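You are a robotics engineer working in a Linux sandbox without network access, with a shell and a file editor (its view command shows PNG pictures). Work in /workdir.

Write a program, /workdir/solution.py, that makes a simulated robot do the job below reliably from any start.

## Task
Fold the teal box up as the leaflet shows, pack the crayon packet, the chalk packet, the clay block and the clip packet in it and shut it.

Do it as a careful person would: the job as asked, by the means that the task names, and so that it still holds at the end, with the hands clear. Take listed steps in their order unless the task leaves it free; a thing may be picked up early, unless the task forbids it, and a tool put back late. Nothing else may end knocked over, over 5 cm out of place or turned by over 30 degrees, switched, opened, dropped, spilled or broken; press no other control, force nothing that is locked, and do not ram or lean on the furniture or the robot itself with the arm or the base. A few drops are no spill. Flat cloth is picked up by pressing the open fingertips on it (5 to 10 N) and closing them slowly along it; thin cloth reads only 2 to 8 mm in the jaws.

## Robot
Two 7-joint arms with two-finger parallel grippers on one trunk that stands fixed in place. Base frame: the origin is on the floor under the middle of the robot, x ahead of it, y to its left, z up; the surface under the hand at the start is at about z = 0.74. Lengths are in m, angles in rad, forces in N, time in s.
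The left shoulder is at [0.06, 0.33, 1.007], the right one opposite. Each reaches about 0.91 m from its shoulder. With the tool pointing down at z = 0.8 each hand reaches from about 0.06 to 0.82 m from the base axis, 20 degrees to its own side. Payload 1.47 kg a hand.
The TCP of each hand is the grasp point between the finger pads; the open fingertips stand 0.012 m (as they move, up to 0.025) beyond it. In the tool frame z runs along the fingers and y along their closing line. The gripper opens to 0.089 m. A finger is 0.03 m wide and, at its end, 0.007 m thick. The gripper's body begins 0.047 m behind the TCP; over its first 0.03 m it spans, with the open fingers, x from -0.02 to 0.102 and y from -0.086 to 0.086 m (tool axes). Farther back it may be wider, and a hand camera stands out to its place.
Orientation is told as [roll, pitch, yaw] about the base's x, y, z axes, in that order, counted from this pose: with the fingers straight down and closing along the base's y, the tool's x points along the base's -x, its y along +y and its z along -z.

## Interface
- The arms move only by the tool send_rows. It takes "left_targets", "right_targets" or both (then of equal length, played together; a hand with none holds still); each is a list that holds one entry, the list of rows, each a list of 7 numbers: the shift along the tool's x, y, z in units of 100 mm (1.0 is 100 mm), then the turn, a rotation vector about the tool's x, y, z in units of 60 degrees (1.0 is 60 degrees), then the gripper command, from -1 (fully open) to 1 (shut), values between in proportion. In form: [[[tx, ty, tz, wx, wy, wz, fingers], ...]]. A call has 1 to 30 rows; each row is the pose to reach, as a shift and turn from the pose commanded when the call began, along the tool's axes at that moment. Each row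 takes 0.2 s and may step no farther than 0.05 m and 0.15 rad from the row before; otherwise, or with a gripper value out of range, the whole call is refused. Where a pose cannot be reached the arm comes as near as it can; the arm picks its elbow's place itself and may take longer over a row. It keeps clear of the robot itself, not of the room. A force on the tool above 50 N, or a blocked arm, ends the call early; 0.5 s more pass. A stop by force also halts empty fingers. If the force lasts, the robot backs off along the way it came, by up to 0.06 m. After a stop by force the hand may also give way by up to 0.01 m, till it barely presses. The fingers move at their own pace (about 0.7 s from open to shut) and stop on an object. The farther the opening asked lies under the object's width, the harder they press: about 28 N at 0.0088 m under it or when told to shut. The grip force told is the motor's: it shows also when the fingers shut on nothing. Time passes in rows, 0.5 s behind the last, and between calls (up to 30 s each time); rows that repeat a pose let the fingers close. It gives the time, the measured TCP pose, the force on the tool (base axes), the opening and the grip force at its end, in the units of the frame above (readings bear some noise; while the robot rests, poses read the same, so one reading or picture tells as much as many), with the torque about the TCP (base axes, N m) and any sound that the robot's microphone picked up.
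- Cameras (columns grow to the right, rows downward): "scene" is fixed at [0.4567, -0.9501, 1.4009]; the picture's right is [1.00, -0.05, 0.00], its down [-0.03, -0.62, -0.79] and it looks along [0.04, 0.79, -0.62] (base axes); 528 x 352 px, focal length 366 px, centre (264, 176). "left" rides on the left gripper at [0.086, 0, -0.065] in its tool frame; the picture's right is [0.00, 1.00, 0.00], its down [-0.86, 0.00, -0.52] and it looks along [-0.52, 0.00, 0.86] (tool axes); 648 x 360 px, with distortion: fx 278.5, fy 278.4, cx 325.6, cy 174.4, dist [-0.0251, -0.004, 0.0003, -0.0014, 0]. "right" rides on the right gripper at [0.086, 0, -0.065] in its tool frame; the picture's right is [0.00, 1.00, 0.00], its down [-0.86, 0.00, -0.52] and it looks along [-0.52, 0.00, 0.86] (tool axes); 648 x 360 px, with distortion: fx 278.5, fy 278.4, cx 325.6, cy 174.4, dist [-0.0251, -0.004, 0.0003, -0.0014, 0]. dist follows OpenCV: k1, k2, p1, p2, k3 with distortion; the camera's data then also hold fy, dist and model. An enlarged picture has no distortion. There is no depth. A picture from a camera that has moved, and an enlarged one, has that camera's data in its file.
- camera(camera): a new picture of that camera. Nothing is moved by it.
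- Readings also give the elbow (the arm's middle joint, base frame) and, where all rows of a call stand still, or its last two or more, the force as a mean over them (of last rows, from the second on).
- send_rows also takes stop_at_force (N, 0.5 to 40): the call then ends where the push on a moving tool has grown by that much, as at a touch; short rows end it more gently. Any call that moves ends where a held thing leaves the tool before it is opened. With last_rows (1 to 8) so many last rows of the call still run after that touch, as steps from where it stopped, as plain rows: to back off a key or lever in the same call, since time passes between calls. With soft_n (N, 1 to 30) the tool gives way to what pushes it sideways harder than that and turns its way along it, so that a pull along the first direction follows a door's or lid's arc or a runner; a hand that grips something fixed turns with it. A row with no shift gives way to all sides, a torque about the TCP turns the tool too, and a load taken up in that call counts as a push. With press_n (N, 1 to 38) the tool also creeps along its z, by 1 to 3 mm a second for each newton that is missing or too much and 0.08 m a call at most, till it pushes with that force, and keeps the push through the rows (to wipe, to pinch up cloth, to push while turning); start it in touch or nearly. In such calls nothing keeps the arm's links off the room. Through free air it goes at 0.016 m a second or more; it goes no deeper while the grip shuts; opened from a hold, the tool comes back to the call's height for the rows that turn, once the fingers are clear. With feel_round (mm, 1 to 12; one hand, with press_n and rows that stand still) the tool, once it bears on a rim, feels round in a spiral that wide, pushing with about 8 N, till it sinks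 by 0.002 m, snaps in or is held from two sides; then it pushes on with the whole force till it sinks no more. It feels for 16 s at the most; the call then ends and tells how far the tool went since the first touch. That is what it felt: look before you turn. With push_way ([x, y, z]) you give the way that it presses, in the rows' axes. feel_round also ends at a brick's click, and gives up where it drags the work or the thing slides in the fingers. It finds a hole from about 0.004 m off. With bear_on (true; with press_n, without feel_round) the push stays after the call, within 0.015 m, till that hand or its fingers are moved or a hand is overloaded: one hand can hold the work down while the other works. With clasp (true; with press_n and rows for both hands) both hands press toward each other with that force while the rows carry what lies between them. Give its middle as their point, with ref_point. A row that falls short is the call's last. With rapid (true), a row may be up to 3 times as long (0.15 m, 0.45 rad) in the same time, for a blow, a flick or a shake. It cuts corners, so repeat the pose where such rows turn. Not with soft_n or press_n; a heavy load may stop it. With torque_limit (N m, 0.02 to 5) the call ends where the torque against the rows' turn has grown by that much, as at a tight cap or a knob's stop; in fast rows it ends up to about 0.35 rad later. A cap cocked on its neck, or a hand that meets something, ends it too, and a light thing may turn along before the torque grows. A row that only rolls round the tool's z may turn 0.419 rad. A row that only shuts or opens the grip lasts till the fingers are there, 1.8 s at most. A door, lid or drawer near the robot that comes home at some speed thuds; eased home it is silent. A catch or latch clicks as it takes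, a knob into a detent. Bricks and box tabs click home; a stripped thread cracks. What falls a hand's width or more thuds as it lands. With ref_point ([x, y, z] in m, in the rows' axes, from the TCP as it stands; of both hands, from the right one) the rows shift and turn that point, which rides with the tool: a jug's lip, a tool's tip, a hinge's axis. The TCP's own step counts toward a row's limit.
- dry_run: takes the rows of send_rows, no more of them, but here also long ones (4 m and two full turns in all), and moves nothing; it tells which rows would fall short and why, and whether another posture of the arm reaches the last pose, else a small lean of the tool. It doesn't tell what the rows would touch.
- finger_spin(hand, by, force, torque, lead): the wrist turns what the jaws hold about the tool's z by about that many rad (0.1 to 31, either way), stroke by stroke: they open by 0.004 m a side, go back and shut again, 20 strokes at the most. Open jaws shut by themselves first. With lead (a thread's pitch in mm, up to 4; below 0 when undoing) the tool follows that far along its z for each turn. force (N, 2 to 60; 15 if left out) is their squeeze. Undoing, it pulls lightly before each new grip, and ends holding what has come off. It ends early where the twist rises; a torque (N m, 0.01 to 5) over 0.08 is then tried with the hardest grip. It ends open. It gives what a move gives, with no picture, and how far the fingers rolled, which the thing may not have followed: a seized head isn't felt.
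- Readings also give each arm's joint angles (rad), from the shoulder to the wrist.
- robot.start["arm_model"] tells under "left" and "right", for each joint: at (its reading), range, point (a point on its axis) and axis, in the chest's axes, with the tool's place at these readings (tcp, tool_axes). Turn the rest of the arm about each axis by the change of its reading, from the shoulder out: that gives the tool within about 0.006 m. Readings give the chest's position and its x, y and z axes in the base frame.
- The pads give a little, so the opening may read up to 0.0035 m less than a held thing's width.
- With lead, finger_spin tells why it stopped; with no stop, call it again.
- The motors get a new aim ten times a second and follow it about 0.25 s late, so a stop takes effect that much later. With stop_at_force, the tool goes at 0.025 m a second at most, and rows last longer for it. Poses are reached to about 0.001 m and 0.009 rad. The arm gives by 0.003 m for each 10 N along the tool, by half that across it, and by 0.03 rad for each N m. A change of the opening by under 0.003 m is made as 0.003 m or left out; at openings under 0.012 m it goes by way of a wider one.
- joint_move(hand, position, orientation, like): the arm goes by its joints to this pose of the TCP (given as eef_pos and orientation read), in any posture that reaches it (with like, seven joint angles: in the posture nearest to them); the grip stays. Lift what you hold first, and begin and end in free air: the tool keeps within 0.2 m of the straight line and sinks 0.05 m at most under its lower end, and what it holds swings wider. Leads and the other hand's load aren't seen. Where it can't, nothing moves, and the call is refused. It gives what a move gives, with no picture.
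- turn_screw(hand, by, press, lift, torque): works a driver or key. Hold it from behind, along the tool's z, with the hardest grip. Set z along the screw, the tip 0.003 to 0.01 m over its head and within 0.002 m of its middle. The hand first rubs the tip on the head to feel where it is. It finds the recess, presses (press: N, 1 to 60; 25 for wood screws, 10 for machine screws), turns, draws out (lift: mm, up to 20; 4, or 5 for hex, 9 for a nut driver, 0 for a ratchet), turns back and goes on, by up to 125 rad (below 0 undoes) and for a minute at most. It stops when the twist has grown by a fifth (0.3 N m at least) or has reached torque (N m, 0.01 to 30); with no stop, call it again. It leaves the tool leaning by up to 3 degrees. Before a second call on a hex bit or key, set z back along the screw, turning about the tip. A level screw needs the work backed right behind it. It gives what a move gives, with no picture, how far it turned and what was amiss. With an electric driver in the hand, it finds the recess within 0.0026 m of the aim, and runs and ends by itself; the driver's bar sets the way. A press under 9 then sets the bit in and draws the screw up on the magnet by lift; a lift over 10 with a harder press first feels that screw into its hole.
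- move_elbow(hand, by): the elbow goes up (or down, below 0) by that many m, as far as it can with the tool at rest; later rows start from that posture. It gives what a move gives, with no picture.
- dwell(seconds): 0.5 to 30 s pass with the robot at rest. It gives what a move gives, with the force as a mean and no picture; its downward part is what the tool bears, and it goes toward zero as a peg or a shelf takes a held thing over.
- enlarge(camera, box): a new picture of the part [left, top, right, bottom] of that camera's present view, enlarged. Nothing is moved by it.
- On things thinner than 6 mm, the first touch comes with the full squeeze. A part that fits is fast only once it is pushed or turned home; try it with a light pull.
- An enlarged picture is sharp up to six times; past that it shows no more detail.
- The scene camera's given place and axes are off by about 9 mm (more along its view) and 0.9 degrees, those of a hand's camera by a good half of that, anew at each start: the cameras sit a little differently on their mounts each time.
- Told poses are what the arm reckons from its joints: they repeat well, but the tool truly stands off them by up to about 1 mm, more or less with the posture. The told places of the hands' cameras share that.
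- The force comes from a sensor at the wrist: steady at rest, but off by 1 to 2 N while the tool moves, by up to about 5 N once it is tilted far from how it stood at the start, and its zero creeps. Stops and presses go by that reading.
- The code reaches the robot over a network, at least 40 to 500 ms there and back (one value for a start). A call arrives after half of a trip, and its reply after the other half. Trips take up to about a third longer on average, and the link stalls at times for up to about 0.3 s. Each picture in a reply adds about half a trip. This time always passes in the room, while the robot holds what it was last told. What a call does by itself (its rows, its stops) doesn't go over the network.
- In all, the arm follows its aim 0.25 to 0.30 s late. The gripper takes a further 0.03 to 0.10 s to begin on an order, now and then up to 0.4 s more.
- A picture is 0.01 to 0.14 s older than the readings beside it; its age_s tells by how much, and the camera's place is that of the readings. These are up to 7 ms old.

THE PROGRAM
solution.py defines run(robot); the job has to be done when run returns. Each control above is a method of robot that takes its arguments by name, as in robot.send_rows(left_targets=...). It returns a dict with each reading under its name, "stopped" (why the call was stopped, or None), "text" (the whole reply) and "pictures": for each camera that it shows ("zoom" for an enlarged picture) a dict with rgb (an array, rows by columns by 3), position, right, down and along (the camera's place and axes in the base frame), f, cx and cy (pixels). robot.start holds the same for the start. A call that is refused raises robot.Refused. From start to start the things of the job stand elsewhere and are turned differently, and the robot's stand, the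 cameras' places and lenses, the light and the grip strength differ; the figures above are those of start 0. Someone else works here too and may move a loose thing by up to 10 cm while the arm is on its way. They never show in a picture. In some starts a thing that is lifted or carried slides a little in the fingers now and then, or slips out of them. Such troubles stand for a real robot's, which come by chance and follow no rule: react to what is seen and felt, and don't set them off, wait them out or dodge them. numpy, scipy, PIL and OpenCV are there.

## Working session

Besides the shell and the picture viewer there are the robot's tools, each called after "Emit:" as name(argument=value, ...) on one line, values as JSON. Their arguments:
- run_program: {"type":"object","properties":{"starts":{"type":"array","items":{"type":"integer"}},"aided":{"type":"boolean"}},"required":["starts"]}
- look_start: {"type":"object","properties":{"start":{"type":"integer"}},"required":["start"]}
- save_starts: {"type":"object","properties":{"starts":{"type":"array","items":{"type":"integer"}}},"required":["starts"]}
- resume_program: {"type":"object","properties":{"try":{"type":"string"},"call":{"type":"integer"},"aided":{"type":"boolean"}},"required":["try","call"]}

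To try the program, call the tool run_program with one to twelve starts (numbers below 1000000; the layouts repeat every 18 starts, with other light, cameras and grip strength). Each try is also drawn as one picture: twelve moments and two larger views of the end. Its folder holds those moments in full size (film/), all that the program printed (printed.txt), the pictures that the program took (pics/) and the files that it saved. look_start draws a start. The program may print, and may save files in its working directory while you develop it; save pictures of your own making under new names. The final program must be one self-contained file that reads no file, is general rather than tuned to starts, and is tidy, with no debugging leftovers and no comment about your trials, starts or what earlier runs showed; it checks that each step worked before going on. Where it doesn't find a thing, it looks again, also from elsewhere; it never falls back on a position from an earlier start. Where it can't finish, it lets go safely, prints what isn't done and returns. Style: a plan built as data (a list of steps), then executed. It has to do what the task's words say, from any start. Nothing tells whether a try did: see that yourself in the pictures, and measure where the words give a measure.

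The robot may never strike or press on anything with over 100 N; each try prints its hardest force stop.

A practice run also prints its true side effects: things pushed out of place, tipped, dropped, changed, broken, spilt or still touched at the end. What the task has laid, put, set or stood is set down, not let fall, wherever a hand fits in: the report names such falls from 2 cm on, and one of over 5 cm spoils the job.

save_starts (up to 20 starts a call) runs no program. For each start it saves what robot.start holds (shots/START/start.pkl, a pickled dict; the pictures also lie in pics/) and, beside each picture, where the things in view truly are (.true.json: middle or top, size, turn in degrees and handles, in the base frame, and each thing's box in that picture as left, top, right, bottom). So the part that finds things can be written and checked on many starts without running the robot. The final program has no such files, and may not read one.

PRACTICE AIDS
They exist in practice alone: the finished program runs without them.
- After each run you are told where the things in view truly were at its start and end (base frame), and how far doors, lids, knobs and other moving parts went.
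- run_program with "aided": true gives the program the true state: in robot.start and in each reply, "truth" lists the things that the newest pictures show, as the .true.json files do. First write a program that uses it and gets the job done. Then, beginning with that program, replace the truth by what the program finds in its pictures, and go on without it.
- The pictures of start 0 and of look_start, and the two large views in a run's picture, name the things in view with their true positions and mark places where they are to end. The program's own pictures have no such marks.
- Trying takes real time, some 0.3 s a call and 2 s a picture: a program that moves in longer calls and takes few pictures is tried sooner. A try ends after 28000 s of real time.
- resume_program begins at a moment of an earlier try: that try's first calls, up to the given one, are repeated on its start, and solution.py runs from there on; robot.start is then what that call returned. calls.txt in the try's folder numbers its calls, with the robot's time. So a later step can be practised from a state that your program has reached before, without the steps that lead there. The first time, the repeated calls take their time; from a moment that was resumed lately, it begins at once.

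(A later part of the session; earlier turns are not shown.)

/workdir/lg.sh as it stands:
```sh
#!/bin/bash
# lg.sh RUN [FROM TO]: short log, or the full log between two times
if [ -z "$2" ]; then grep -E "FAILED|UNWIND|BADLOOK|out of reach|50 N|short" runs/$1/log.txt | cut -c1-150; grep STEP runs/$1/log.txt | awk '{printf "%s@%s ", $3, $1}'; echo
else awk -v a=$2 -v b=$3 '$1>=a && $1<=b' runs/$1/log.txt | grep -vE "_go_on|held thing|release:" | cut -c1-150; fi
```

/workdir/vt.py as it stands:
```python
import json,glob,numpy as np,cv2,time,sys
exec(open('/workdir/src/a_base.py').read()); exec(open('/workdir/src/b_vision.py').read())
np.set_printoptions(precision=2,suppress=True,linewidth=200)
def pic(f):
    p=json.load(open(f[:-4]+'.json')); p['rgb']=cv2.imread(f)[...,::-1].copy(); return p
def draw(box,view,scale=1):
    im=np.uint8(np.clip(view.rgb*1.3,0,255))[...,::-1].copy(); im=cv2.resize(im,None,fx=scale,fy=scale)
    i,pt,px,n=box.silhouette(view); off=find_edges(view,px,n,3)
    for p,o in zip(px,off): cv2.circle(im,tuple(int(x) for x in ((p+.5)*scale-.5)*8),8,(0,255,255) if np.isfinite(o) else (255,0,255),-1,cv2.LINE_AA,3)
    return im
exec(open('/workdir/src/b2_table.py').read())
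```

```bash
cd /workdir && ./lg.sh 081_start105; cat lk.py; cat src/b_vision.py
```

```text
 344  BADLOOK #29 431.0 -187.0 -1.5 | 1.0 -4.0 -0.5 | e0.65 m1853 fw37/41
 344  BADLOOK #29 431.1 -187.0 -1.5 | 1.1 -4.0 -0.5 | e0.65 m1628 fw37/41
 344 FAILED 8 Failed('the box does not look as expected')
 371  BADLOOK #34 429.2 -186.4 -1.3 | 0.2 -3.4 -0.3 | e0.66 m4072 fw34/41
 371  BADLOOK #34 429.2 -186.4 -1.3 | 0.2 -3.4 -0.3 | e0.66 m4671 fw34/41 wt31/35
 371 FAILED 8 Failed('the box does not look as expected')
 399  BADLOOK #39 429.1 -185.9 -1.3 | 0.1 -2.9 -0.3 | e0.63 m4080 fw34/41 wt32/35
 407  BADLOOK #40 429.3 -185.9 -1.3 | 0.3 -2.9 -0.3 | e0.65 m3577 fw34/41
 407  BADLOOK #40 429.3 -186.0 -1.3 | 0.3 -3.0 -0.3 | e0.65 m3592 fw34/41
 407 FAILED 8 Failed('the box does not look as expected')
 432  UNWIND left -95 -28 120 103 49 61 5
 445  BADLOOK #45 429.8 -188.0 -1.3 | 0.8 -5.0 -0.3 | e0.69 m4091 fw33/41 iw8/8
 445  BADLOOK #45 429.9 -188.0 -1.3 | 0.9 -5.0 -0.3 | e0.69 m4436 fw33/41
 445 FAILED 8 Failed('the box does not look as expected')
 472  BADLOOK #50 429.8 -187.5 -1.2 | 0.8 -4.5 -0.2 | e0.68 m4169 fw33/41
0@0 1@40 2@45 3@90 4@137 5@181 6@209 7@251 8@296 8@368 8@396 8@442 8@469 
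"""lk.py RUN N [N..]: draws looks with the mismatch"""
from vt import *
import re
def load(run,n):
    L=[json.loads(l) for l in open(f'runs/{run}/looks.txt')]; l=[x for x in L if x['n']==n][0]
    f=sorted((f for f in glob.glob(f'runs/{run}/pics/*.png') if '/000_' not in f),key=lambda f:int(f.split('/')[-1].split('_')[0]))[n-1]
    assert np.linalg.norm(1000*np.array(json.load(open(f[:-4]+'.json'))['position'])-l['at'])<2,f
    m=Mount(); m.on_hand=np.array(l['mount'][:6]); m.in_room=np.array(l['mount'][6:])
    return l,View(pic(f),m)
if __name__=='__main__':
    ims=[]
    for a in sys.argv[1:]:
        run,n=a.split(':'); l,v=load(run,int(n))
        ang={**l['angles'],**{k:x for k,x in l['now'].items() if k in l['doubt']}}
        b=fit_box(Box(l['truth'] or l['place'],ang),[v],l['doubt'],(8,4,3)); im=draw(b,v)
        px,sh=v.grid(4); cov=b.covers(v,px)
        for p in px[cov&v.wood[px[:,1],px[:,0]]]: im[p[1],p[0]]=(0,0,255)
        for p in px[~cov&v.teal[px[:,1],px[:,0]]]: im[p[1],p[0]]=(255,255,255)
        print(a,b.place,b.error,b.count,mismatch(b,v)); ims.append(im)
    if len(ims)%2: ims.append(ims[0]*0)
    cv2.imwrite('v/m.png',np.vstack([np.hstack(ims[i:i+2]) for i in range(0,len(ims),2)]))
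# ---------------------------------------------------------------- the box as hinged panels

CARD = 3.0


class Panel:
    """A convex piece of card, described where it lies in the flat blank."""

    def __init__(self, outline, parent=None, hinge=(0, 0), outward=U):
        self.parent, self.outward = parent, outward
        self.hinge = np.array([*hinge, CARD / 2])
        self.corners = cv2.convexHull(np.float32(outline))[:, 0].astype(float)
        self.length = max((self.corners - hinge) @ outward[:2])
        faces, limits, samples = [Z, -Z], [CARD, 0.0], []
        for first, second in zip(self.corners, np.roll(self.corners, -1, axis=0)):
            along = np.append(unit(second - first), 0)
            faces.append(np.cross(along, Z))
            limits.append(faces[-1][:2] @ first)
            count = int(np.linalg.norm(second - first) / 5)
            for part in (np.arange(count) + 0.5) / max(count, 1):
                for height, face in ((CARD, Z), (0.0, -Z)):
                    samples.append([np.append(first + part * (second - first), height), along, faces[-1], face])
        self.faces, self.limits, self.samples = np.array(faces), np.array(limits), np.array(samples)

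    def bent(self, angle):
        axes = turn(np.cross(self.outward, Z), angle)
        return frame(axes, self.hinge - axes @ self.hinge)

    def is_hit(self, eye, rays):
        slope = rays @ self.faces.T
        distance = (self.limits - self.faces @ eye) / np.where(slope == 0, 1e-12, slope)
        return np.where(slope < 0, distance, 0).max(axis=1) < np.where(slope < 0, np.inf, distance).min(axis=1)


def make_panels():
    def strip(*half):
        return [(sign * u, v) for u, v in half for sign in (1, -1)]

    panels = {
        "base": Panel(strip((101.5, 86.5), (101.5, -86.5))),
        "front wall": Panel(strip((101.5, 86.5), (101.5, 139.6)), "base", (0, 86.5), V),
        "wall top": Panel(strip((98.6, 139.6), (98.6, 146.6)), "front wall", (0, 139.6), V),
        "inner wall": Panel(strip((98.6, 146.6), (95.6, 196.5)), "wall top", (0, 146.6), V),
        "back wall": Panel(strip((101.5, -86.5), (101.5, -139.6)), "base", (0, -86.5), -V),
        "lid": Panel(strip((97, -139.6), (97, -302)), "back wall", (0, -139.6), -V),
        "flap": Panel(strip((91.5, -302), (79.5, -346)), "lid", (0, -302), -V),
    }
    wing = [(97, -147), (106, -149), (116, -155), (128, -170), (140.8, -196), (140.8, -278), (97, -295)]
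    ear = [(104.5, 83.2), (152, 83.2), (152, 121.7), (142, 142.2), (104.5, 142.2)]
    for side, su in (("left", 1), ("right", -1)):
        wall = [(su * u, v) for u in (101.5, 154.3) for v in (83.2, -83.2)]
        panels[f"{side} side"] = Panel(wall, "base", (su * 101.5, 0), su * U)
        panels[f"{side} wing"] = Panel([(su * u, v) for u, v in wing], "lid", (su * 97, -220), su * U)
        tab = [(su * u, v) for u, v in ((37, 196.5), (73, 196.5), (71, 199.3), (39, 199.3))]
        panels[f"{side} tab"] = Panel(tab, "inner wall", (0, 196.5), V)
        for end, sv in (("front", 1), ("back", -1)):
            panels[f"{side} {end} ear"] = Panel([(su * u, sv * v) for u, v in ear], f"{side} side",
                                                (su * 101.5, sv * 83.2), sv * V)
    return panels


PANELS = make_panels()


class Box:
    """Where the box lies (x, y, yaw) and how far each panel is folded."""

    def __init__(self, place, angles=None):
        self.place = np.array(place, float)
        self.angles = dict(angles or dict.fromkeys(PANELS, 0.0))
        self.error = np.inf

    def folded(self, angles):
        return Box(self.place, {**self.angles, **angles})

    def distance(self, place):
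        """How far the box's corners lie from where they would at another place."""
        return np.linalg.norm(self.place[:2] - place[:2]) + 3 * abs(wrapped(self.place[2] - place[2]))

    @property
    def pose(self):
        return table_frame(*self.place)

    def panel_poses(self):
        poses = {None: self.pose}
        for name, panel in PANELS.items():
            poses[name] = poses[panel.parent] @ panel.bent(self.angles[name])
        return poses

    def hits(self, view, pixels):
        """For each panel, which of the pixels it covers."""
        rays, poses = view.rays(pixels), self.panel_poses()
        inverses = (np.linalg.inv(poses[name]) for name in PANELS)
        return np.array([panel.is_hit(carry(inverse, view.pose[:3, 3]), rays @ inverse[:3, :3].T)
                         for panel, inverse in zip(PANELS.values(), inverses)])

    def covers(self, view, pixels):
        return self.hits(view, pixels).any(axis=0)

    def silhouette(self, view):
        """Points where the printed faces end in the picture: (panel, flat point, pixel, outward normal)."""
        poses, found = self.panel_poses(), []
        for index, (name, panel) in enumerate(PANELS.items()):
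            point, along, outward, face = panel.samples.transpose(1, 0, 2)
            sight = carry(np.linalg.inv(poses[name]), view.pose[:3, 3]) - point
            pixel, ahead, beyond = (view.project(carry(poses[name], point + step)) for step in (0, along, outward))
            keep = ((sight * face).sum(1) > 0.15 * np.linalg.norm(sight, axis=1)) & view.shows(pixel, 5)
            normal = (ahead - pixel)[keep] @ [[0, 1], [-1, 0]]
            normal *= np.sign((normal * (beyond - pixel)[keep]).sum(1, keepdims=True))
            normal /= np.linalg.norm(normal, axis=1, keepdims=True) + 1e-12
            found.append((np.full(keep.sum(), index), point[keep], pixel[keep], normal))
        index, point, pixel, normal = (np.concatenate(part) for part in zip(*found))
        others = self.hits(view, pixel + 0.5 * normal)
        others[index, np.arange(len(index))] = False
        free = ~others.any(axis=0) & ~self.covers(view, pixel + 6 * normal)
        return index[free], point[free], pixel[free], normal[free]


# ---------------------------------------------------------------- pictures

WOOD = np.array([140.0, 120.0, 88.0])


class Mount:
    """Corrects a camera's told place: by a shift and a turn on its hand, and by a shift in the room."""

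    def __init__(self):
        self.on_hand, self.in_room = np.zeros(6), np.zeros(3)

    def correct(self, told):
        swing = Rotation.from_rotvec(self.on_hand[3:], degrees=True).as_matrix()
        return shifted(told, self.in_room) @ frame(swing, self.on_hand[:3])


class View:
    """A hand camera's picture, freed of distortion and of its colour cast."""

    def __init__(self, picture, mount):
        self.focal = np.array([picture["f"], picture.get("fy", picture["f"])])
        self.centre = np.array([picture["cx"], picture["cy"]])
        lens = np.array([[self.focal[0], 0, self.centre[0]], [0, self.focal[1], self.centre[1]], [0, 0, 1]])
        rgb = cv2.undistort(np.ascontiguousarray(picture["rgb"][..., :3]), lens,
                            np.array(picture.get("dist", np.zeros(5)), float))
        self.rgb = cv2.GaussianBlur(np.float32(rgb), (0, 0), 0.8)
        axes = Rotation.from_matrix(np.column_stack([picture[key] for key in ("right", "down", "along")]))
        self.told = frame(axes.as_matrix(), 1000 * np.array(picture["position"]))
        self.mount = mount
        brown = self.rgb[self._brown()]
        if len(brown) > 4000 and np.percentile(brown[:, 1], 95) > 80:
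            self.rgb *= WOOD / np.median(brown[brown[:, 1] > 0.75 * np.percentile(brown[:, 1], 95)], axis=0)
        red, green, blue = self.rgb.transpose(2, 0, 1)
        self.tint = (green + blue) / 2 - red
        self.teal = (red < 0.75 * green - 3) & (blue > 0.72 * green) & (blue < 1.3 * green)
        self.wood = self._brown()
        self.table = self.wood | self._brown(darkest=24, palest=0.76)
        self.dark = (self.rgb.max(axis=2) < 55) & ~self.teal

    def _brown(self, darkest=45, palest=0.85):
        red, green, blue = self.rgb.transpose(2, 0, 1)
        return (red > green) & (red < 1.45 * green) & (blue < palest * green) & (blue > green / 2) & (green > darkest)

    @property
    def pose(self):
        return self.mount.correct(self.told)

    def project(self, points):
        local = carry(np.linalg.inv(self.pose), points)
        return self.centre + self.focal * local[..., :2] / np.maximum(local[..., 2:], 1e-3)

    def rays(self, pixels):
        return np.column_stack([(pixels - self.centre) / self.focal, np.ones(len(pixels))]) @ self.pose[:3, :3].T

    def on_level(self, pixels, height):
        rays, eye = self.rays(pixels), self.pose[:3, 3]
        return eye + rays * ((height - eye[2]) / np.minimum(rays[:, 2], -0.05))[:, None]

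    def shows(self, pixels, margin=0):
        return ((pixels >= margin) & (pixels <= np.array(self.teal.shape[::-1]) - 1 - margin)).all(axis=-1)

    @staticmethod
    def read(layer, pixels):
        return ndimage.map_coordinates(np.float32(layer), [pixels[..., 1], pixels[..., 0]], order=1)

    def grid(self, step):
        rows, columns = np.mgrid[step // 2:self.teal.shape[0]:step, step // 2:self.teal.shape[1]:step]
        return np.column_stack([columns.ravel(), rows.ravel()]), rows.shape


def largest_patch(mask):
    labels, count = ndimage.label(mask)
    return labels == 1 + np.argmax(np.bincount(labels.ravel())[1:]) if count else mask


def find_edges(view, pixel, normal, reach):
    """How far along each normal the card ends and the table begins; NaN where that is not seen."""
    steps, half = np.arange(-reach - 3, reach + 3.1, 0.5), 6
    line = pixel[:, None] + steps[:, None] * normal[:, None]
    tint, teal, wood = (view.read(layer, line) for layer in (view.tint, view.teal, view.table))
    valid = (teal[:, :-2 * half] > 0.9) & (wood[:, 2 * half:] > 0.9)
    drop = (tint[:, half - 2:-half - 2] - tint[:, half + 2:tint.shape[1] - half + 2]) * valid
    best = np.argmax(drop / (1 + np.abs(steps[half:-half]) / (2 * reach)), axis=1)
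    window = np.take_along_axis(tint, best[:, None] + np.arange(2 * half + 1), axis=1)
    share = (window - window[:, -1:]) / np.maximum(window[:, :1] - window[:, -1:], 1)
    return np.where(drop.max(axis=1) > 6, steps[best] + 0.5 * (share.sum(axis=1) - 0.5), np.nan)


def fit_box(box, views, doubt, reaches, slack=20.0, mount=None):
    """Lays the box's outline on the edges in the views, and returns the box that fits.

    `doubt` names the angles that may be off, and by how much; `slack` does so for the place.
    A `mount` that is given is corrected along the way.
    """
    names = list(doubt)
    prior = np.concatenate([box.place, [box.angles[name] for name in names], [0] * 6 if mount else []])
    spread = np.concatenate([[slack, slack, slack / 4], list(doubt.values()), [6] * 3 + [0.7] * 3 if mount else []])

    def unpack(values):
        if mount:
            mount.on_hand = values[-6:]
        return Box(values[:3], {**box.angles, **dict(zip(names, values[3:]))})

    def misses(values, edges):
        poses = unpack(values).panel_poses()
        stack = np.array([poses[name] for name in PANELS])
        gaps = []
        for view, index, point, seen, normal in edges:
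            placed = np.einsum("nij,nj->ni", stack[index, :3, :3], point) + stack[index, :3, 3]
            gaps.append(((view.project(placed) - seen) * normal).sum(axis=1))
        return np.concatenate(gaps)

    values = prior
    for reach in reaches:
        edges = []
        for view in views:
            index, point, pixel, normal = unpack(values).silhouette(view)
            offset = find_edges(view, pixel, normal, reach)
            seen = np.isfinite(offset)
            edges.append((view, index[seen], point[seen], (pixel + offset[:, None] * normal)[seen], normal[seen]))
        gaps = misses(values, edges)
        slopes = np.column_stack([(misses(values + 0.01 * step, edges) - gaps) / 0.01 for step in np.eye(len(values))])
        for scale in (reach, reach / 2, reach / 3, reach / 4):
            weights = 0.3 / (1 + (gaps / scale) ** 2)
            firmness = slopes.T @ (weights[:, None] * slopes) + np.diag(spread ** -2.0)
            values = values - np.linalg.solve(firmness, slopes.T @ (weights * gaps) + (values - prior) / spread ** 2)
            gaps = misses(values, edges)
    fitted = unpack(values)
    fitted.error = (np.sqrt(np.diag(np.linalg.inv(firmness)))[:3] * (1, 1, 3)).max()
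    return fitted


def mismatch(box, view):
    """The area in mm2 where the picture shows table in place of the box, or more card beside it."""
    pixels, shape = view.grid(4)
    covered = box.covers(view, pixels).reshape(shape)
    teal, wood = (layer[pixels[:, 1], pixels[:, 0]].reshape(shape) for layer in (view.teal, view.wood))
    joined = ndimage.binary_propagation(teal & covered, mask=teal)
    wrong = ndimage.binary_opening(covered & wood, np.ones((3, 3)))
    extras, count = ndimage.label(ndimage.binary_opening(joined & ~covered, np.ones((2, 2))))
    for extra in (extras == index + 1 for index in range(count)):
        around = ndimage.binary_dilation(extra, iterations=3) & ~teal
        if wood[around].sum() > 0.3 * around.sum():    # the teal drawings on the leaflet lie on white
            wrong |= extra
    depth = carry(np.linalg.inv(view.pose), view.on_level(pixels[wrong.ravel()], TABLE))[:, 2]
    return ((4 * np.minimum(depth, 450) / view.focal[0]) ** 2).sum()


def search_box(angles, view, yaws):
    """The place at which a box folded like this best covers the largest teal patch of a view from above."""
    pixels, shape = view.grid(8)
    patch = largest_patch(ndimage.binary_opening(view.teal, iterations=2))[pixels[:, 1], pixels[:, 0]]
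    if patch.sum() < 30:
        return None
    known = patch | view.wood[pixels[:, 1], pixels[:, 0]]
    ground = view.on_level(pixels, TABLE)[:, :2]
    trials = []
    for yaw in yaws:
        box = Box([*ground[patch].mean(axis=0), yaw], angles)
        for _ in range(4):
            covered = box.covers(view, pixels) & known
            overlap = (covered & patch).sum() / (covered | patch).sum()
            trials.append((overlap, Box(box.place, angles)))
            box.place[:2] += ground[patch].mean(axis=0) - ground[covered].mean(axis=0) if covered.any() else 0
    return max(trials, key=lambda trial: trial[0])[1]
```

```bash
cd /workdir && cat src/e_pack.py; cat src/a_base.py
```

```text
    # ------------------------------------------------------------ packing

    def is_packed(self, packet, seen):
        """Whether the packet lies at its place; after repeated tries, anywhere clear of the walls will do."""
        inside = self.in_box(rectangle(packet.size, packet_pose(seen)))[:, :2]
        at_slot = seen.miss < 2.5 and np.linalg.norm(inside.mean(axis=0) - packet.slot) < 6
        return (at_slot or self.placings[packet] > 2) and (np.abs(inside + (0, 2)) < (90, 69)).all()

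    @staticmethod
    def above_packet(seen, height, width):
        """The pose with the fingertips, `width` apart, that high above what the packet lies on."""
        camera = heading(wrapped(seen.yaw + 17, 180) - 17)
        return frame(aim(camera), seen.foot + (height + tip(width)[2]) * Z), width

    def find_packet(self, packet):
        """Looks for a packet from high up, then from right above it, following it if it lies elsewhere."""
        hand = "left"
        vantages = [frame(aim(U, -31 * U), OVERVIEW[hand]), self.at(aim(U), (40, 20, 200)),
                    frame(aim(-V), (520, 150, 1020)), frame(aim(V), (520, 200, 1020))]
        for vantage in vantages:
            self.arms.travel(hand, vantage, OPEN, height=150)
            seen = sight_packet(self.view(hand), packet)
            for _ in range(4):
                if seen is None:
                    break
                self.arms.settle(hand, *self.above_packet(seen, 90, OPEN))
                view, before = self.view(hand), seen
                seen = sight_packet(view, packet)
                if seen and seen.miss < 4 and np.linalg.norm(seen.foot - before.foot) < 25:
                    return seen, view
        raise Failed("the packet was not found")

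    def hindrances(self, packet, view):
        """Points on the other packets in the view, and on both sides of the box's walls."""
        outlines = [rectangle(size, self.box.pose, 56) for size in ((190, 154), (210, 180))]
        for other in PACKETS.values():
            seen = other is not packet and sight_packet(view, other)
            if seen and seen.miss < 4:
                outlines.append(rectangle(other.size, packet_pose(seen), other.size[2]))
        return np.concatenate(outlines)

    def feel_down(self, seen, start, end, width):
        """Lowers the fingertips between two heights until they touch. Gives the height that they came to."""
        hand = "left"
        self.arms.travel(hand, *self.above_packet(seen, start + 50, width), height=0)
        self.follow(hand, [self.above_packet(seen, start + 22, width)], speed=100)
        self.arms.move(hand, [self.above_packet(seen, end, width)], speed=60, stop_at_force=4)
        return carry(self.arms.pose(hand), tip(width))[2] - seen.foot[2]

    def slide_packet(self, packet, seen, shift):
        """Slides a packet along under the fingertips."""
        hand, (_, width, height) = "left", packet.size
        self.feel_down(seen, height, height - 10, width - 22)
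        self.arms.nudge(hand, -2 * Z, speed=30)
        self.arms.nudge(hand, shift + 2 * unit(shift), speed=25, rest=1)
        self.arms.nudge(hand, 70 * Z, speed=120)

    def pick(self, packet, seen):
        """Takes a packet by its long sides, as deep between the fingers as it will go."""
        hand, (_, width, height) = "left", packet.size
        if self.feel_down(seen, height, -9, width + 8) > 4:
            self.finger_room[packet] += 3
            raise Failed("a finger landed on something")
        self.arms.nudge(hand, 3 * Z, speed=30)
        self.carried = (packet, seen)
        self.arms.grip(hand, width - 10)
        self.check_grip()

    def check_grip(self):
        packet, _ = self.carried
        if abs(self.arms.width("left") - packet.size[1] + 1) > 4:
            self.carried, self.placings[packet] = None, 0
            raise Failed("the packet is not in the fingers")

    def set_down(self, bottom, leeway):
        """Lowers the packet until it stands, at most `leeway` above the pose `bottom`, and lets it go."""
        hand, width = "left", self.carried[0].size[1]
        self.arms.move(hand, [(bottom, width - 10)], speed=60, stop_at_force=4)
        self.check_grip()
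        if self.arms.pose(hand)[2, 3] > bottom[2, 3] + leeway:
            raise Failed("the packet met something on its way down")
        self.arms.grip(hand, width + 7)
        self.carried = None
        self.follow(hand, [(shifted(bottom, 85 * Z), width + 7)], speed=120)

    def pack(self, name):
        """Takes a packet from where it lies and sets it down at its place in the box."""
        hand, packet = "left", PACKETS[name]
        width = packet.size[1]

        def over(spot, height, opening=width - 10):
            """The pose with the packet's underside `height` above the box's floor."""
            return self.at(aim(U), (*spot, CARD + 1 + height), tip(width)), opening

        seen, view = self.find_packet(packet)
        if self.placings[packet] and self.is_packed(packet, seen):
            return
        for _ in range(3):
            shift = freeing_shift(packet, seen, self.hindrances(packet, view), self.finger_room[packet])
            if shift is None:
                break
            self.slide_packet(packet, seen, shift)
            seen, view = self.find_packet(packet)
        self.pick(packet, seen)
        hover, _ = over((0, 140), CARRY)
        self.arms.travel(hand, hover, width - 10, height=hover[2, 3] - TABLE)
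        self.check_grip()
        self.look("right")
        self.check_home()
        held = sight_packet(self.view(hand), packet, [TABLE + CARD + CARRY - sag for sag in (0, 4, 8, 12)])
        off_middle = (held.foot - hover[:3, 3]) @ hover[:3, 0] if held and held.miss < 2.5 else 0
        spot = np.subtract(packet.slot, (off_middle, 0))
        self.follow(hand, [over(spot, CARRY)], speed=120)
        self.check_grip()
        self.set_down(over(spot, -3)[0], leeway=35)
        self.placings[packet] += 1
        self.follow(hand, [over((5, spot[1]), 110, OPEN)], speed=120)
        seen = sight_packet(self.view(hand), packet)
        if seen is None or not self.is_packed(packet, seen):
            raise Failed(f"the {name} does not lie at its place")

    # ------------------------------------------------------------ shutting

    def over_lid(self, angle, reach=84, lean=None, width=OPEN, extra=(0, 0, 0)):
        """The front finger bears on the lid; as that comes down, the rear one stands behind the back wall."""
        axes = aim(U, -(lean or np.interp(angle, (120, 159, 167, 176, 181), (40, 28, 20, 12, 7))) * V)
        thickness = np.interp(angle, (120, 150), (FINGER_END, 0))
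        return self.at(axes, self.on_lid(angle, reach) + extra, pad(axes, V, width, thickness)), width

    def bring_lid_over(self):
        """The back wall must stand before the lid tips, or the wings land on the ears.

        A fresh crease between the two sees to that; with a soft one the push has to begin beside it.
        """
        hand = "right"
        if self.box.angles["lid"] < 20:
            start = min(45, self.box.angles["back wall"] + self.box.angles["lid"]) - 8
            self.arms.travel(hand, *self.over_lid(start, 134, extra=-45 * V), height=260)
            self.follow(hand, [self.over_lid(angle, 134) for angle in np.linspace(start, 92, 8)], speed=100)
            path = [self.over_lid(angle, np.interp(angle, (92, 112), (134, 84))) for angle in np.linspace(92, 159, 11)]
        else:
            self.arms.travel(hand, *self.over_lid(138, 14, 52, 28, -90 * V), height=260)
            path = [self.over_lid(*point) for point in ((138, 14, 52, 28), (146, 40, 44, 54), (153, 65, 35, 78), [159])]
        self.follow(hand, path, speed=60, rest=1, stop_at_force=15)

    def shut(self):
        """The right hand brings the lid over and down while the left one stays the box and tucks the flap in."""
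        tucker = aim(V, 25 * V)

        def left(v, z):
            return self.at(tucker, (0, v, z), flank(tucker, -V, 60)), 60

        self.begin(BACK, LID_STATES.values())
        self.stand_by("left")
        self.look("left")
        if not self.is_shut():
            self.check_home()
            self.arms.travel("left", *left(112, 70))
            self.follow("left", [left(94, 24), left(89, 24)], speed=60, stop_at_force=8)
            self.bring_lid_over()
            self.follow("left", [left(112, 34), left(112, 98), left(100, 101)], speed=100)
            if self.arms.move("left", [left(82, 88), left(67, 82)], speed=40, rest=1, stop_at_force=15):
                self.arms.move_both({"left": [left(71, 70), left(74, 66)],
                                     "right": [self.over_lid(167), self.over_lid(172)]},
                                    speed=20, rest=1, stop_at_force=15)
            self.arms.nudge("left", self.way(40 * V), speed=60)
            self.follow("right", [self.over_lid(172), self.over_lid(176)], speed=30, stop_at_force=15)
            self.arms.move("right", [self.over_lid(181), self.over_lid(183.5)], speed=30, rest=10, stop_at_force=15)
            self.arms.nudge("right", self.way(60 * Z - 8 * V), speed=80)
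            self.stand_by(*HANDS)
            self.box.angles["flap"] = 86
            self.look("left", LID_STATES["shut"])
            if not self.is_shut():
                raise Failed("the lid did not stay down")

    def is_shut(self):
        return self.box.angles["back wall"] > 80 and self.box.angles["back wall"] + self.box.angles["lid"] > 175

    # ------------------------------------------------------------ after trouble

    def let_go(self):
        """Puts a carried packet back, and takes the hands off the card and up."""
        if self.carried:
            packet, seen = self.carried
            bottom, _ = self.above_packet(seen, -2, packet.size[1])
            self.arms.travel("left", shifted(bottom, CARRY * Z), packet.size[1] - 10, height=100)
            self.set_down(bottom, leeway=np.inf)
        for hand in HANDS:
            if hand not in self.arms.pressing:
                self.arms.grip(hand, min(OPEN, max(24, self.arms.width(hand) + 6)))
                self.arms.nudge(hand, max(0, TABLE + 120 - self.arms.aimed[hand][2, 3]) * Z, speed=100)
        self.release()
        self.arms.nudge("left", 100 * V + max(0, TABLE + 120 - self.arms.aimed["left"][2, 3]) * Z, speed=100)

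    def recover(self):
        """Finds the box again, and gives it room while it is still being folded."""
        for hand in filter(self.arms.is_wound_up, HANDS):
            self.arms.unwind(hand)
        if self.table:
            self.table = TableMap(self.find_box().values(), self.box, self.edge_margin)
        if self.room:
            self.make_room(self.room)


# ---------------------------------------------------------------- the plan

Step = namedtuple("Step", "goal action thing hold", defaults=(None, None))
HOLD_FOR_BACK_EARS = Hold("left", (20, 122), 30 * V, 60)
HOLD_FOR_FRONT = Hold("right", (0, -55), -25 * V, 30, -V)
PLAN = [
    Step("find the blank", Job.survey),
    Step("slide the blank clear", Job.make_room, ROOM_FOR_FRONT),
    Step("fold the right side up", Job.crease, "right side", Hold("left", (55, 50), 25 * V)),
    Step("fold the left side up", Job.crease, "left side", Hold("left", (-45, 50), 25 * V)),
    Step("fold the left back ear in", Job.twist_ear, "left back ear", HOLD_FOR_BACK_EARS),
    Step("fold the right back ear in", Job.twist_ear, "right back ear", HOLD_FOR_BACK_EARS),
    Step("fold the left front ear in", Job.twist_ear, "left front ear", Hold("left", (-80, 190), 35 * V, 10)),
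    Step("fold the right front ear in", Job.twist_ear, "right front ear", Hold("left", (85, 190), 35 * V, 10)),
    Step("fold the front wall up", Job.raise_front, None, HOLD_FOR_FRONT),
    Step("roll the inner wall down", Job.roll_front, None, HOLD_FOR_FRONT),
    Step("slide the lid clear", Job.make_room, ROOM_FOR_WING),
    Step("fold the left wing", Job.crease, "left wing", Hold("left", (-45, -185), 25 * V)),
    Step("slide the box within reach", Job.make_room, ROOM_FOR_LID),
    Step("fold the right wing", Job.crease, "right wing", Hold("left", (50, -175), 35 * V)),
    Step("fold the flap", Job.crease, "flap", Hold("left", (0, -180), 25 * V, 0, U)),
    Step("fold the back wall up", Job.raise_back, None, Hold("left", (0, 30), 22 * V, 40)),
    *(Step(f"pack the {name}", Job.pack, name) for name in PACKETS),
    Step("shut the lid", Job.shut),
]
ATTEMPTS = 6


def perform(job, step):
    if step.hold:
        job.hold(step.hold)
    step.action(job, *([] if step.thing is None else [step.thing]))


def achieve(job, step):
    """Performs a step; after trouble it lets go, looks anew and tries again. Tells whether it worked."""
    troubles = (Failed, job.robot.Refused, ValueError, cv2.error)    # the last two: a picture made no sense
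    for attempt in range(ATTEMPTS):
        job.setbacks = attempt
        try:
            if attempt:
                job.recover()
            perform(job, step)
            return True
        except troubles as trouble:
            print(f"Could not {step.goal}: {trouble}")
        try:
            job.let_go()
        except troubles as trouble:
            print(f"Could not let go: {trouble}")
    return False


def run(robot):
    job = Job(robot)
    for index, step in enumerate(PLAN):
        if not achieve(job, step):
            print("Not done:", ", ".join(rest.goal for rest in PLAN[index:]))
            return
    print("The box is folded, packed and shut.")
"""Fold a roll-end mailer box, pack four packets in it and shut it.

Lengths are in mm and angles in degrees. The box frame has its origin on the table under the
middle of the box's base; U points to the box's left side, V to its front, Z up.
"""
import re
from collections import namedtuple

import cv2
import numpy as np
from scipy import ndimage
from scipy.optimize import least_squares
from scipy.spatial.transform import Rotation

U, V, Z = np.eye(3)
HANDS = ("left", "right")
OTHER = {"left": "right", "right": "left"}
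SHOULDER = {"left": np.array([60.0, 330.0, 1007.0]), "right": np.array([60.0, -330.0, 1007.0])}
WRIST = 247.0
ARM_REACH = 688.0
TABLE = 740.0
OPEN = 89.0
FINGER_HALF_WIDTH = 14.5
FINGER_END = 4.3


class Failed(Exception):
    """A step did not work, and trying again did not help."""


# ---------------------------------------------------------------- geometry

def unit(vector):
    return np.asarray(vector, float) / np.linalg.norm(vector)


def turn(axis, angle):
    return Rotation.from_rotvec(unit(axis) * np.radians(angle)).as_matrix()


def frame(axes, origin):
    pose = np.eye(4)
    pose[:3, :3], pose[:3, 3] = axes, origin
    return pose


def table_frame(x, y, yaw):
    return frame(turn(Z, yaw), (x, y, TABLE))


def carry(pose, points):
    return np.asarray(points, float) @ pose[:3, :3].T + pose[:3, 3]


def shifted(pose, step):
    return frame(pose[:3, :3], pose[:3, 3] + step)


def bearing(vector):
    return np.degrees(np.arctan2(vector[1], vector[0]))


def heading(angle):
    return turn(Z, angle) @ U


def wrapped(angle, period=360):
    return (angle + period / 2) % period - period / 2


def raised(outward, angle):
    """The direction that stands `angle` above `outward`."""
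    return outward * np.cos(np.radians(angle)) + Z * np.sin(np.radians(angle))


def aim(camera, lean=(0, 0, 0)):
    """Tool axes: fingers down, the camera toward `camera`, the wrist tilted by the vector `lean`."""
    upright = np.column_stack([unit(camera), np.cross(unit(camera), Z), -Z])
    return Rotation.from_rotvec(np.radians(np.cross(Z, lean))).as_matrix() @ upright


def unaim(axes):
    """The camera's bearing and the lean from which `aim` makes these axes."""
    up = -axes[:, 2]
    flat = np.hypot(up[0], up[1])
    lean = np.array([up[0], up[1], 0.0]) / max(flat, 1e-9) * np.degrees(np.arctan2(flat, up[2]))
    return bearing(Rotation.from_rotvec(-np.radians(np.cross(Z, lean))).apply(axes[:, 0])), lean


def is_in_reach(hand, pose):
    return np.linalg.norm(carry(pose, -WRIST * Z) - SHOULDER[hand]) < ARM_REACH


def tip(width):
    """The point midway between the fingertips, in the tool frame; they swing forward as they close."""
    return Z * (np.sqrt(55 ** 2 - (width / 2 - 9) ** 2) - 30)


def pad(axes, side, width, thickness=0.0):
    """The tip of the finger toward `side`: its pad's edge, or with `thickness` its back's."""
    return tip(width) + V * np.sign(axes[:, 1] @ side) * (width / 2 + thickness)


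def flank(axes, side, width):
    """The point between the fingertips' narrow ends that face toward `side`."""
    return tip(width) + U * np.sign(round(axes[:, 0] @ side, 3)) * FINGER_HALF_WIDTH
```

```bash
cd /workdir && python3 lk.py 081_start105:29 081_start105:34 081_start105:39 081_start105:45; ./lg.sh 081_start105 296 500
```

```text
 296  LOOK #26 427.7 -179.2 -1.3 | -0.3 1.8 -0.3 | e0.49 m0 
 296 STEP 8 fold the front wall up #134
 304  LOOK #27 428.4 -180.8 -1.2 | 1.4 0.2 -0.2 | e0.29 m0 
 308    hold:937 r 0.7 -42.4 14.1 w29.6 F -0 -0 -0   
 310    hold:944 r 1.3 -42.2 9.2 w30.4 F -2 2 18 off9  
 311    hold:947 r 1.3 -42.2 9.0 w31.2 F -3 4 27 off14  
 311  LOOK #28 428.7 -180.7 -1.2 | 0.7 0.3 -0.2 | e0.29 m0 
 315    prise:1027 l -1.1 184.6 3.3 w35.9 F -3 1 9 off5  
 316    prise:1030 l -0.6 178.9 3.2 w35.9 F -0 3 1   
 321    prise:1032 l 0.4 143.5 56.1 w35.5 F 1 -0 -0   wt14
 323    prise:1037 l -0.7 185.2 30.0 w35.5 F 0 -0 -0   
 327    raise_front:1144 l -0.2 133.0 44.6 w35.9 F 0 3 0   fw12 wt43 iw14
 330    raise_front:1145 l -0.9 143.6 30.8 w3.2 F 1 -4 -0 off4  fw10 iw19
 334    raise_front:1148 l -1.1 88.4 79.1 w2.9 F -2 3 -5 off4  fw83 wt9 iw-1
 338    raise_front:1151 l -0.8 119.9 48.5 w3.2 F -4 1 4   fw31 wt68 iw21
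 341    raise_front:1153 l -1.0 123.0 60.8 w30.0 F 0 -0 -0   fw41 wt35 iw8
 342    raise_front:1154 l -1.0 115.1 105.4 w30.0 F 0 -0 -0   
 344  BADLOOK #29 431.0 -187.0 -1.5 | 1.0 -4.0 -0.5 | e0.65 m1853 fw37/41
 344  BADLOOK #29 431.1 -187.0 -1.5 | 1.1 -4.0 -0.5 | e0.65 m1628 fw37/41
 344 FAILED 8 Failed('the box does not look as expected')
 347    let_go:1430 l 74.5 130.2 187.8 w88.7 F 0 -0 -0   
 348    let_go:1431 l 74.5 130.2 187.8 w88.7 F 0 -0 -0   
 350    _play:649 r -1.0 -42.2 79.0 w29.6 F 0 -0 -0   
 352    let_go:1433 l 73.1 230.1 187.2 w88.7 F 1 0 -0   
 359  LOOK #31 428.8 -181.9 -1.4 | -0.2 1.1 -0.4 | e0.41 m0 fw44/41
 368  LOOK #33 429.1 -181.6 -1.5 | 0.1 1.4 -0.5 | e0.48 m0 fw42/41 wt31/35
 368 STEP 8 fold the front wall up #170
 371  BADLOOK #34 429.2 -186.4 -1.3 | 0.2 -3.4 -0.3 | e0.66 m4072 fw34/41
 371  BADLOOK #34 429.2 -186.4 -1.3 | 0.2 -3.4 -0.3 | e0.66 m4671 fw34/41 wt31/35
 371 FAILED 8 Failed('the box does not look as expected')
 374    let_go:1430 l 75.2 131.0 188.8 w88.7 F 0 -0 -0   
 375    let_go:1431 l 75.2 131.0 188.8 w88.7 F 0 -0 -0   
 377    let_go:1430 r -0.8 -42.2 76.4 w35.5 F 0 -0 -0   
 378    let_go:1431 r -0.2 -42.2 97.6 w35.5 F 0 0 -0   
 380    let_go:1433 l 71.8 231.2 188.8 w88.7 F 0 -0 -0   
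 387  LOOK #36 428.6 -181.9 -1.4 | -0.4 1.1 -0.4 | e0.41 m0 fw45/41 wt31/35
 396  LOOK #38 429.1 -181.4 -1.5 | 0.1 1.6 -0.5 | e0.48 m0 fw42/41 wt30/35
 396 STEP 8 fold the front wall up #187
 399  BADLOOK #39 429.1 -185.9 -1.3 | 0.1 -2.9 -0.3 | e0.63 m4080 fw34/41 wt32/35
 399  LOOK #39 429.1 -186.0 -1.3 | 0.1 -3.0 -0.3 | e0.65 m0 wt33/35
 404    hold:937 r -0.5 -41.6 14.2 w29.6 F -0 -0 0   
 406    hold:944 r -0.6 -42.0 8.9 w30.4 F -2 3 18 off8  
 407    hold:947 r -0.5 -42.0 8.7 w31.2 F -3 3 28 off13  
 407  BADLOOK #40 429.3 -185.9 -1.3 | 0.3 -2.9 -0.3 | e0.65 m3577 fw34/41
 407  BADLOOK #40 429.3 -186.0 -1.3 | 0.3 -3.0 -0.3 | e0.65 m3592 fw34/41
 407 FAILED 8 Failed('the box does not look as expected')
 410    let_go:1430 l 74.9 135.5 188.7 w88.7 F 0 -0 -0   
 410    let_go:1431 l 74.8 135.5 188.7 w88.7 F 0 -0 -0   
 414    _play:649 r -1.2 -41.5 79.3 w29.6 F 0 -0 0   
 416    let_go:1433 l 72.4 235.0 188.8 w88.7 F 0 -0 0   
 423  LOOK #42 428.7 -182.1 -1.4 | -0.3 0.9 -0.4 | e0.40 m0 
 432  UNWIND left -95 -28 120 103 49 61 5
 435    unwind:710 l 141.3 401.1 328.6 w88.7 F 0 -0 -0   
 439  UNWOUND left 15 11 -4 85 1 84 12 580 221 1080
 442  LOOK #44 428.9 -181.8 -1.5 | -0.1 1.2 -0.5 | e0.48 m0 fw42/41
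 442 STEP 8 fold the front wall up #211
 445  BADLOOK #45 429.8 -188.0 -1.3 | 0.8 -5.0 -0.3 | e0.69 m4091 fw33/41 iw8/8
 445  BADLOOK #45 429.9 -188.0 -1.3 | 0.9 -5.0 -0.3 | e0.69 m4436 fw33/41
 445 FAILED 8 Failed('the box does not look as expected')
 448    let_go:1430 l 74.1 130.6 189.1 w88.7 F 0 -0 -0   
 449    let_go:1431 l 74.1 130.6 189.1 w88.7 F 0 -0 -0   
 450    let_go:1430 r -0.9 -41.7 76.8 w35.5 F 0 -0 0   
 451    let_go:1431 r -1.1 -41.9 97.6 w35.5 F 0 0 -0   
 453    let_go:1433 l 71.9 230.4 189.2 w88.7 F 0 -0 -0   
 460  LOOK #47 428.9 -182.2 -1.4 | -0.1 0.8 -0.4 | e0.41 m0 fw44/41
 469  LOOK #49 429.2 -181.9 -1.5 | 0.2 1.1 -0.5 | e0.47 m0 fw42/41
 469 STEP 8 fold the front wall up #228
 472  BADLOOK #50 429.8 -187.5 -1.2 | 0.8 -4.5 -0.2 | e0.68 m4169 fw33/41
 472  LOOK #50 430.1 -187.6 -1.3 | 1.1 -4.6 -0.3 | e0.68 m283 fw40/41 wt40/35 iw12/8
 477    hold:937 r -1.3 -42.0 14.1 w29.6 F -0 -0 0   
 478    hold:944 r -1.4 -41.9 9.0 w30.4 F -3 1 19 off8  
 480    hold:947 r -1.3 -41.9 8.9 w31.2 F -3 3 28 off12  
 480  LOOK #51 430.0 -187.6 -1.2 | 1.0 -4.6 -0.2 | e0.70 m191 fw30/41 wt40/35 iw12/8Traceback (most recent call last):
  File "/workdir/lk.py", line 19, in <module>
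    print(a,b.place,b.error,b.count,mismatch(b,v)); ims.append(im)
                            ^^^^^^^
AttributeError: 'Box' object has no attribute 'count'
```

View /workdir/v/m.png

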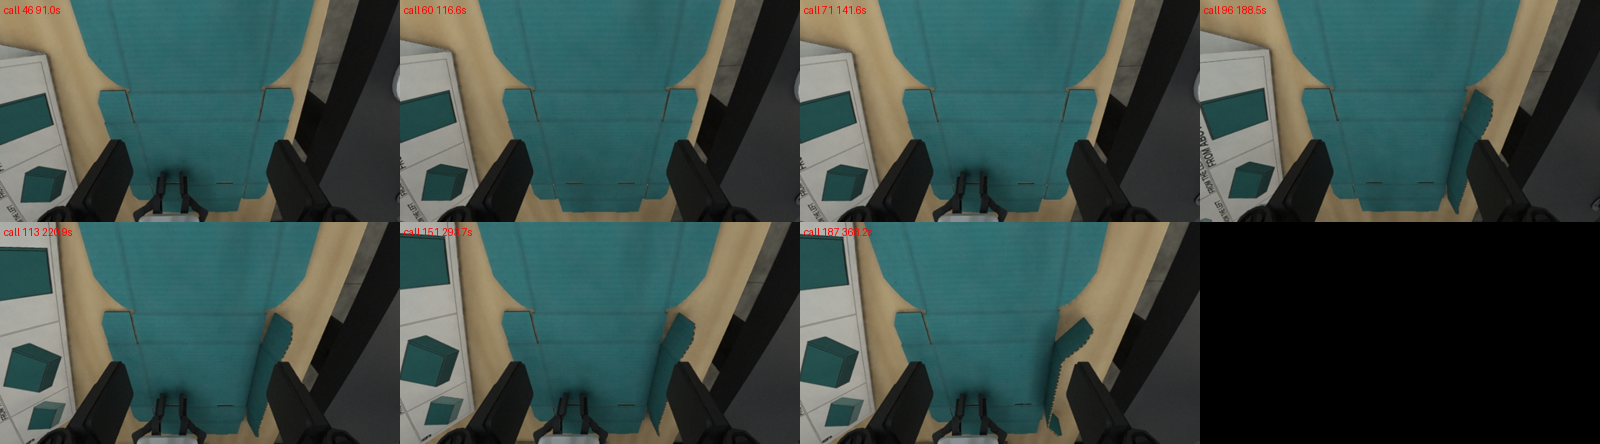

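```bash
cd /workdir && sed -i 's/b.error,b.count,/b.error,/' lk.py && cat vt.py && python3 lk.py 081_start105:29 081_start105:34 081_start105:28 081_start105:45
```

```text
import json,glob,numpy as np,cv2,time,sys
exec(open('/workdir/src/a_base.py').read()); exec(open('/workdir/src/b_vision.py').read())
np.set_printoptions(precision=2,suppress=True,linewidth=200)
def pic(f):
    p=json.load(open(f[:-4]+'.json')); p['rgb']=cv2.imread(f)[...,::-1].copy(); return p
def draw(box,view,scale=1):
    im=np.uint8(np.clip(view.rgb*1.3,0,255))[...,::-1].copy(); im=cv2.resize(im,None,fx=scale,fy=scale)
    i,pt,px,n=box.silhouette(view); off=find_edges(view,px,n,3)
    for p,o in zip(px,off): cv2.circle(im,tuple(int(x) for x in ((p+.5)*scale-.5)*8),8,(0,255,255) if np.isfinite(o) else (255,0,255),-1,cv2.LINE_AA,3)
    return im
exec(open('/workdir/src/b2_table.py').read())
081_start105:29 [ 431.02 -187.03   -1.48] 0.6497732945128731 0.0
081_start105:34 [ 429.35 -186.39   -1.31] 0.6546935400953771 2744.1485239025315
081_start105:28 [ 428.67 -180.69   -1.15] 0.2901176508733571 0.0
081_start105:45 [ 429.98 -188.04   -1.29] 0.6817044835266463 2724.978969846739
```

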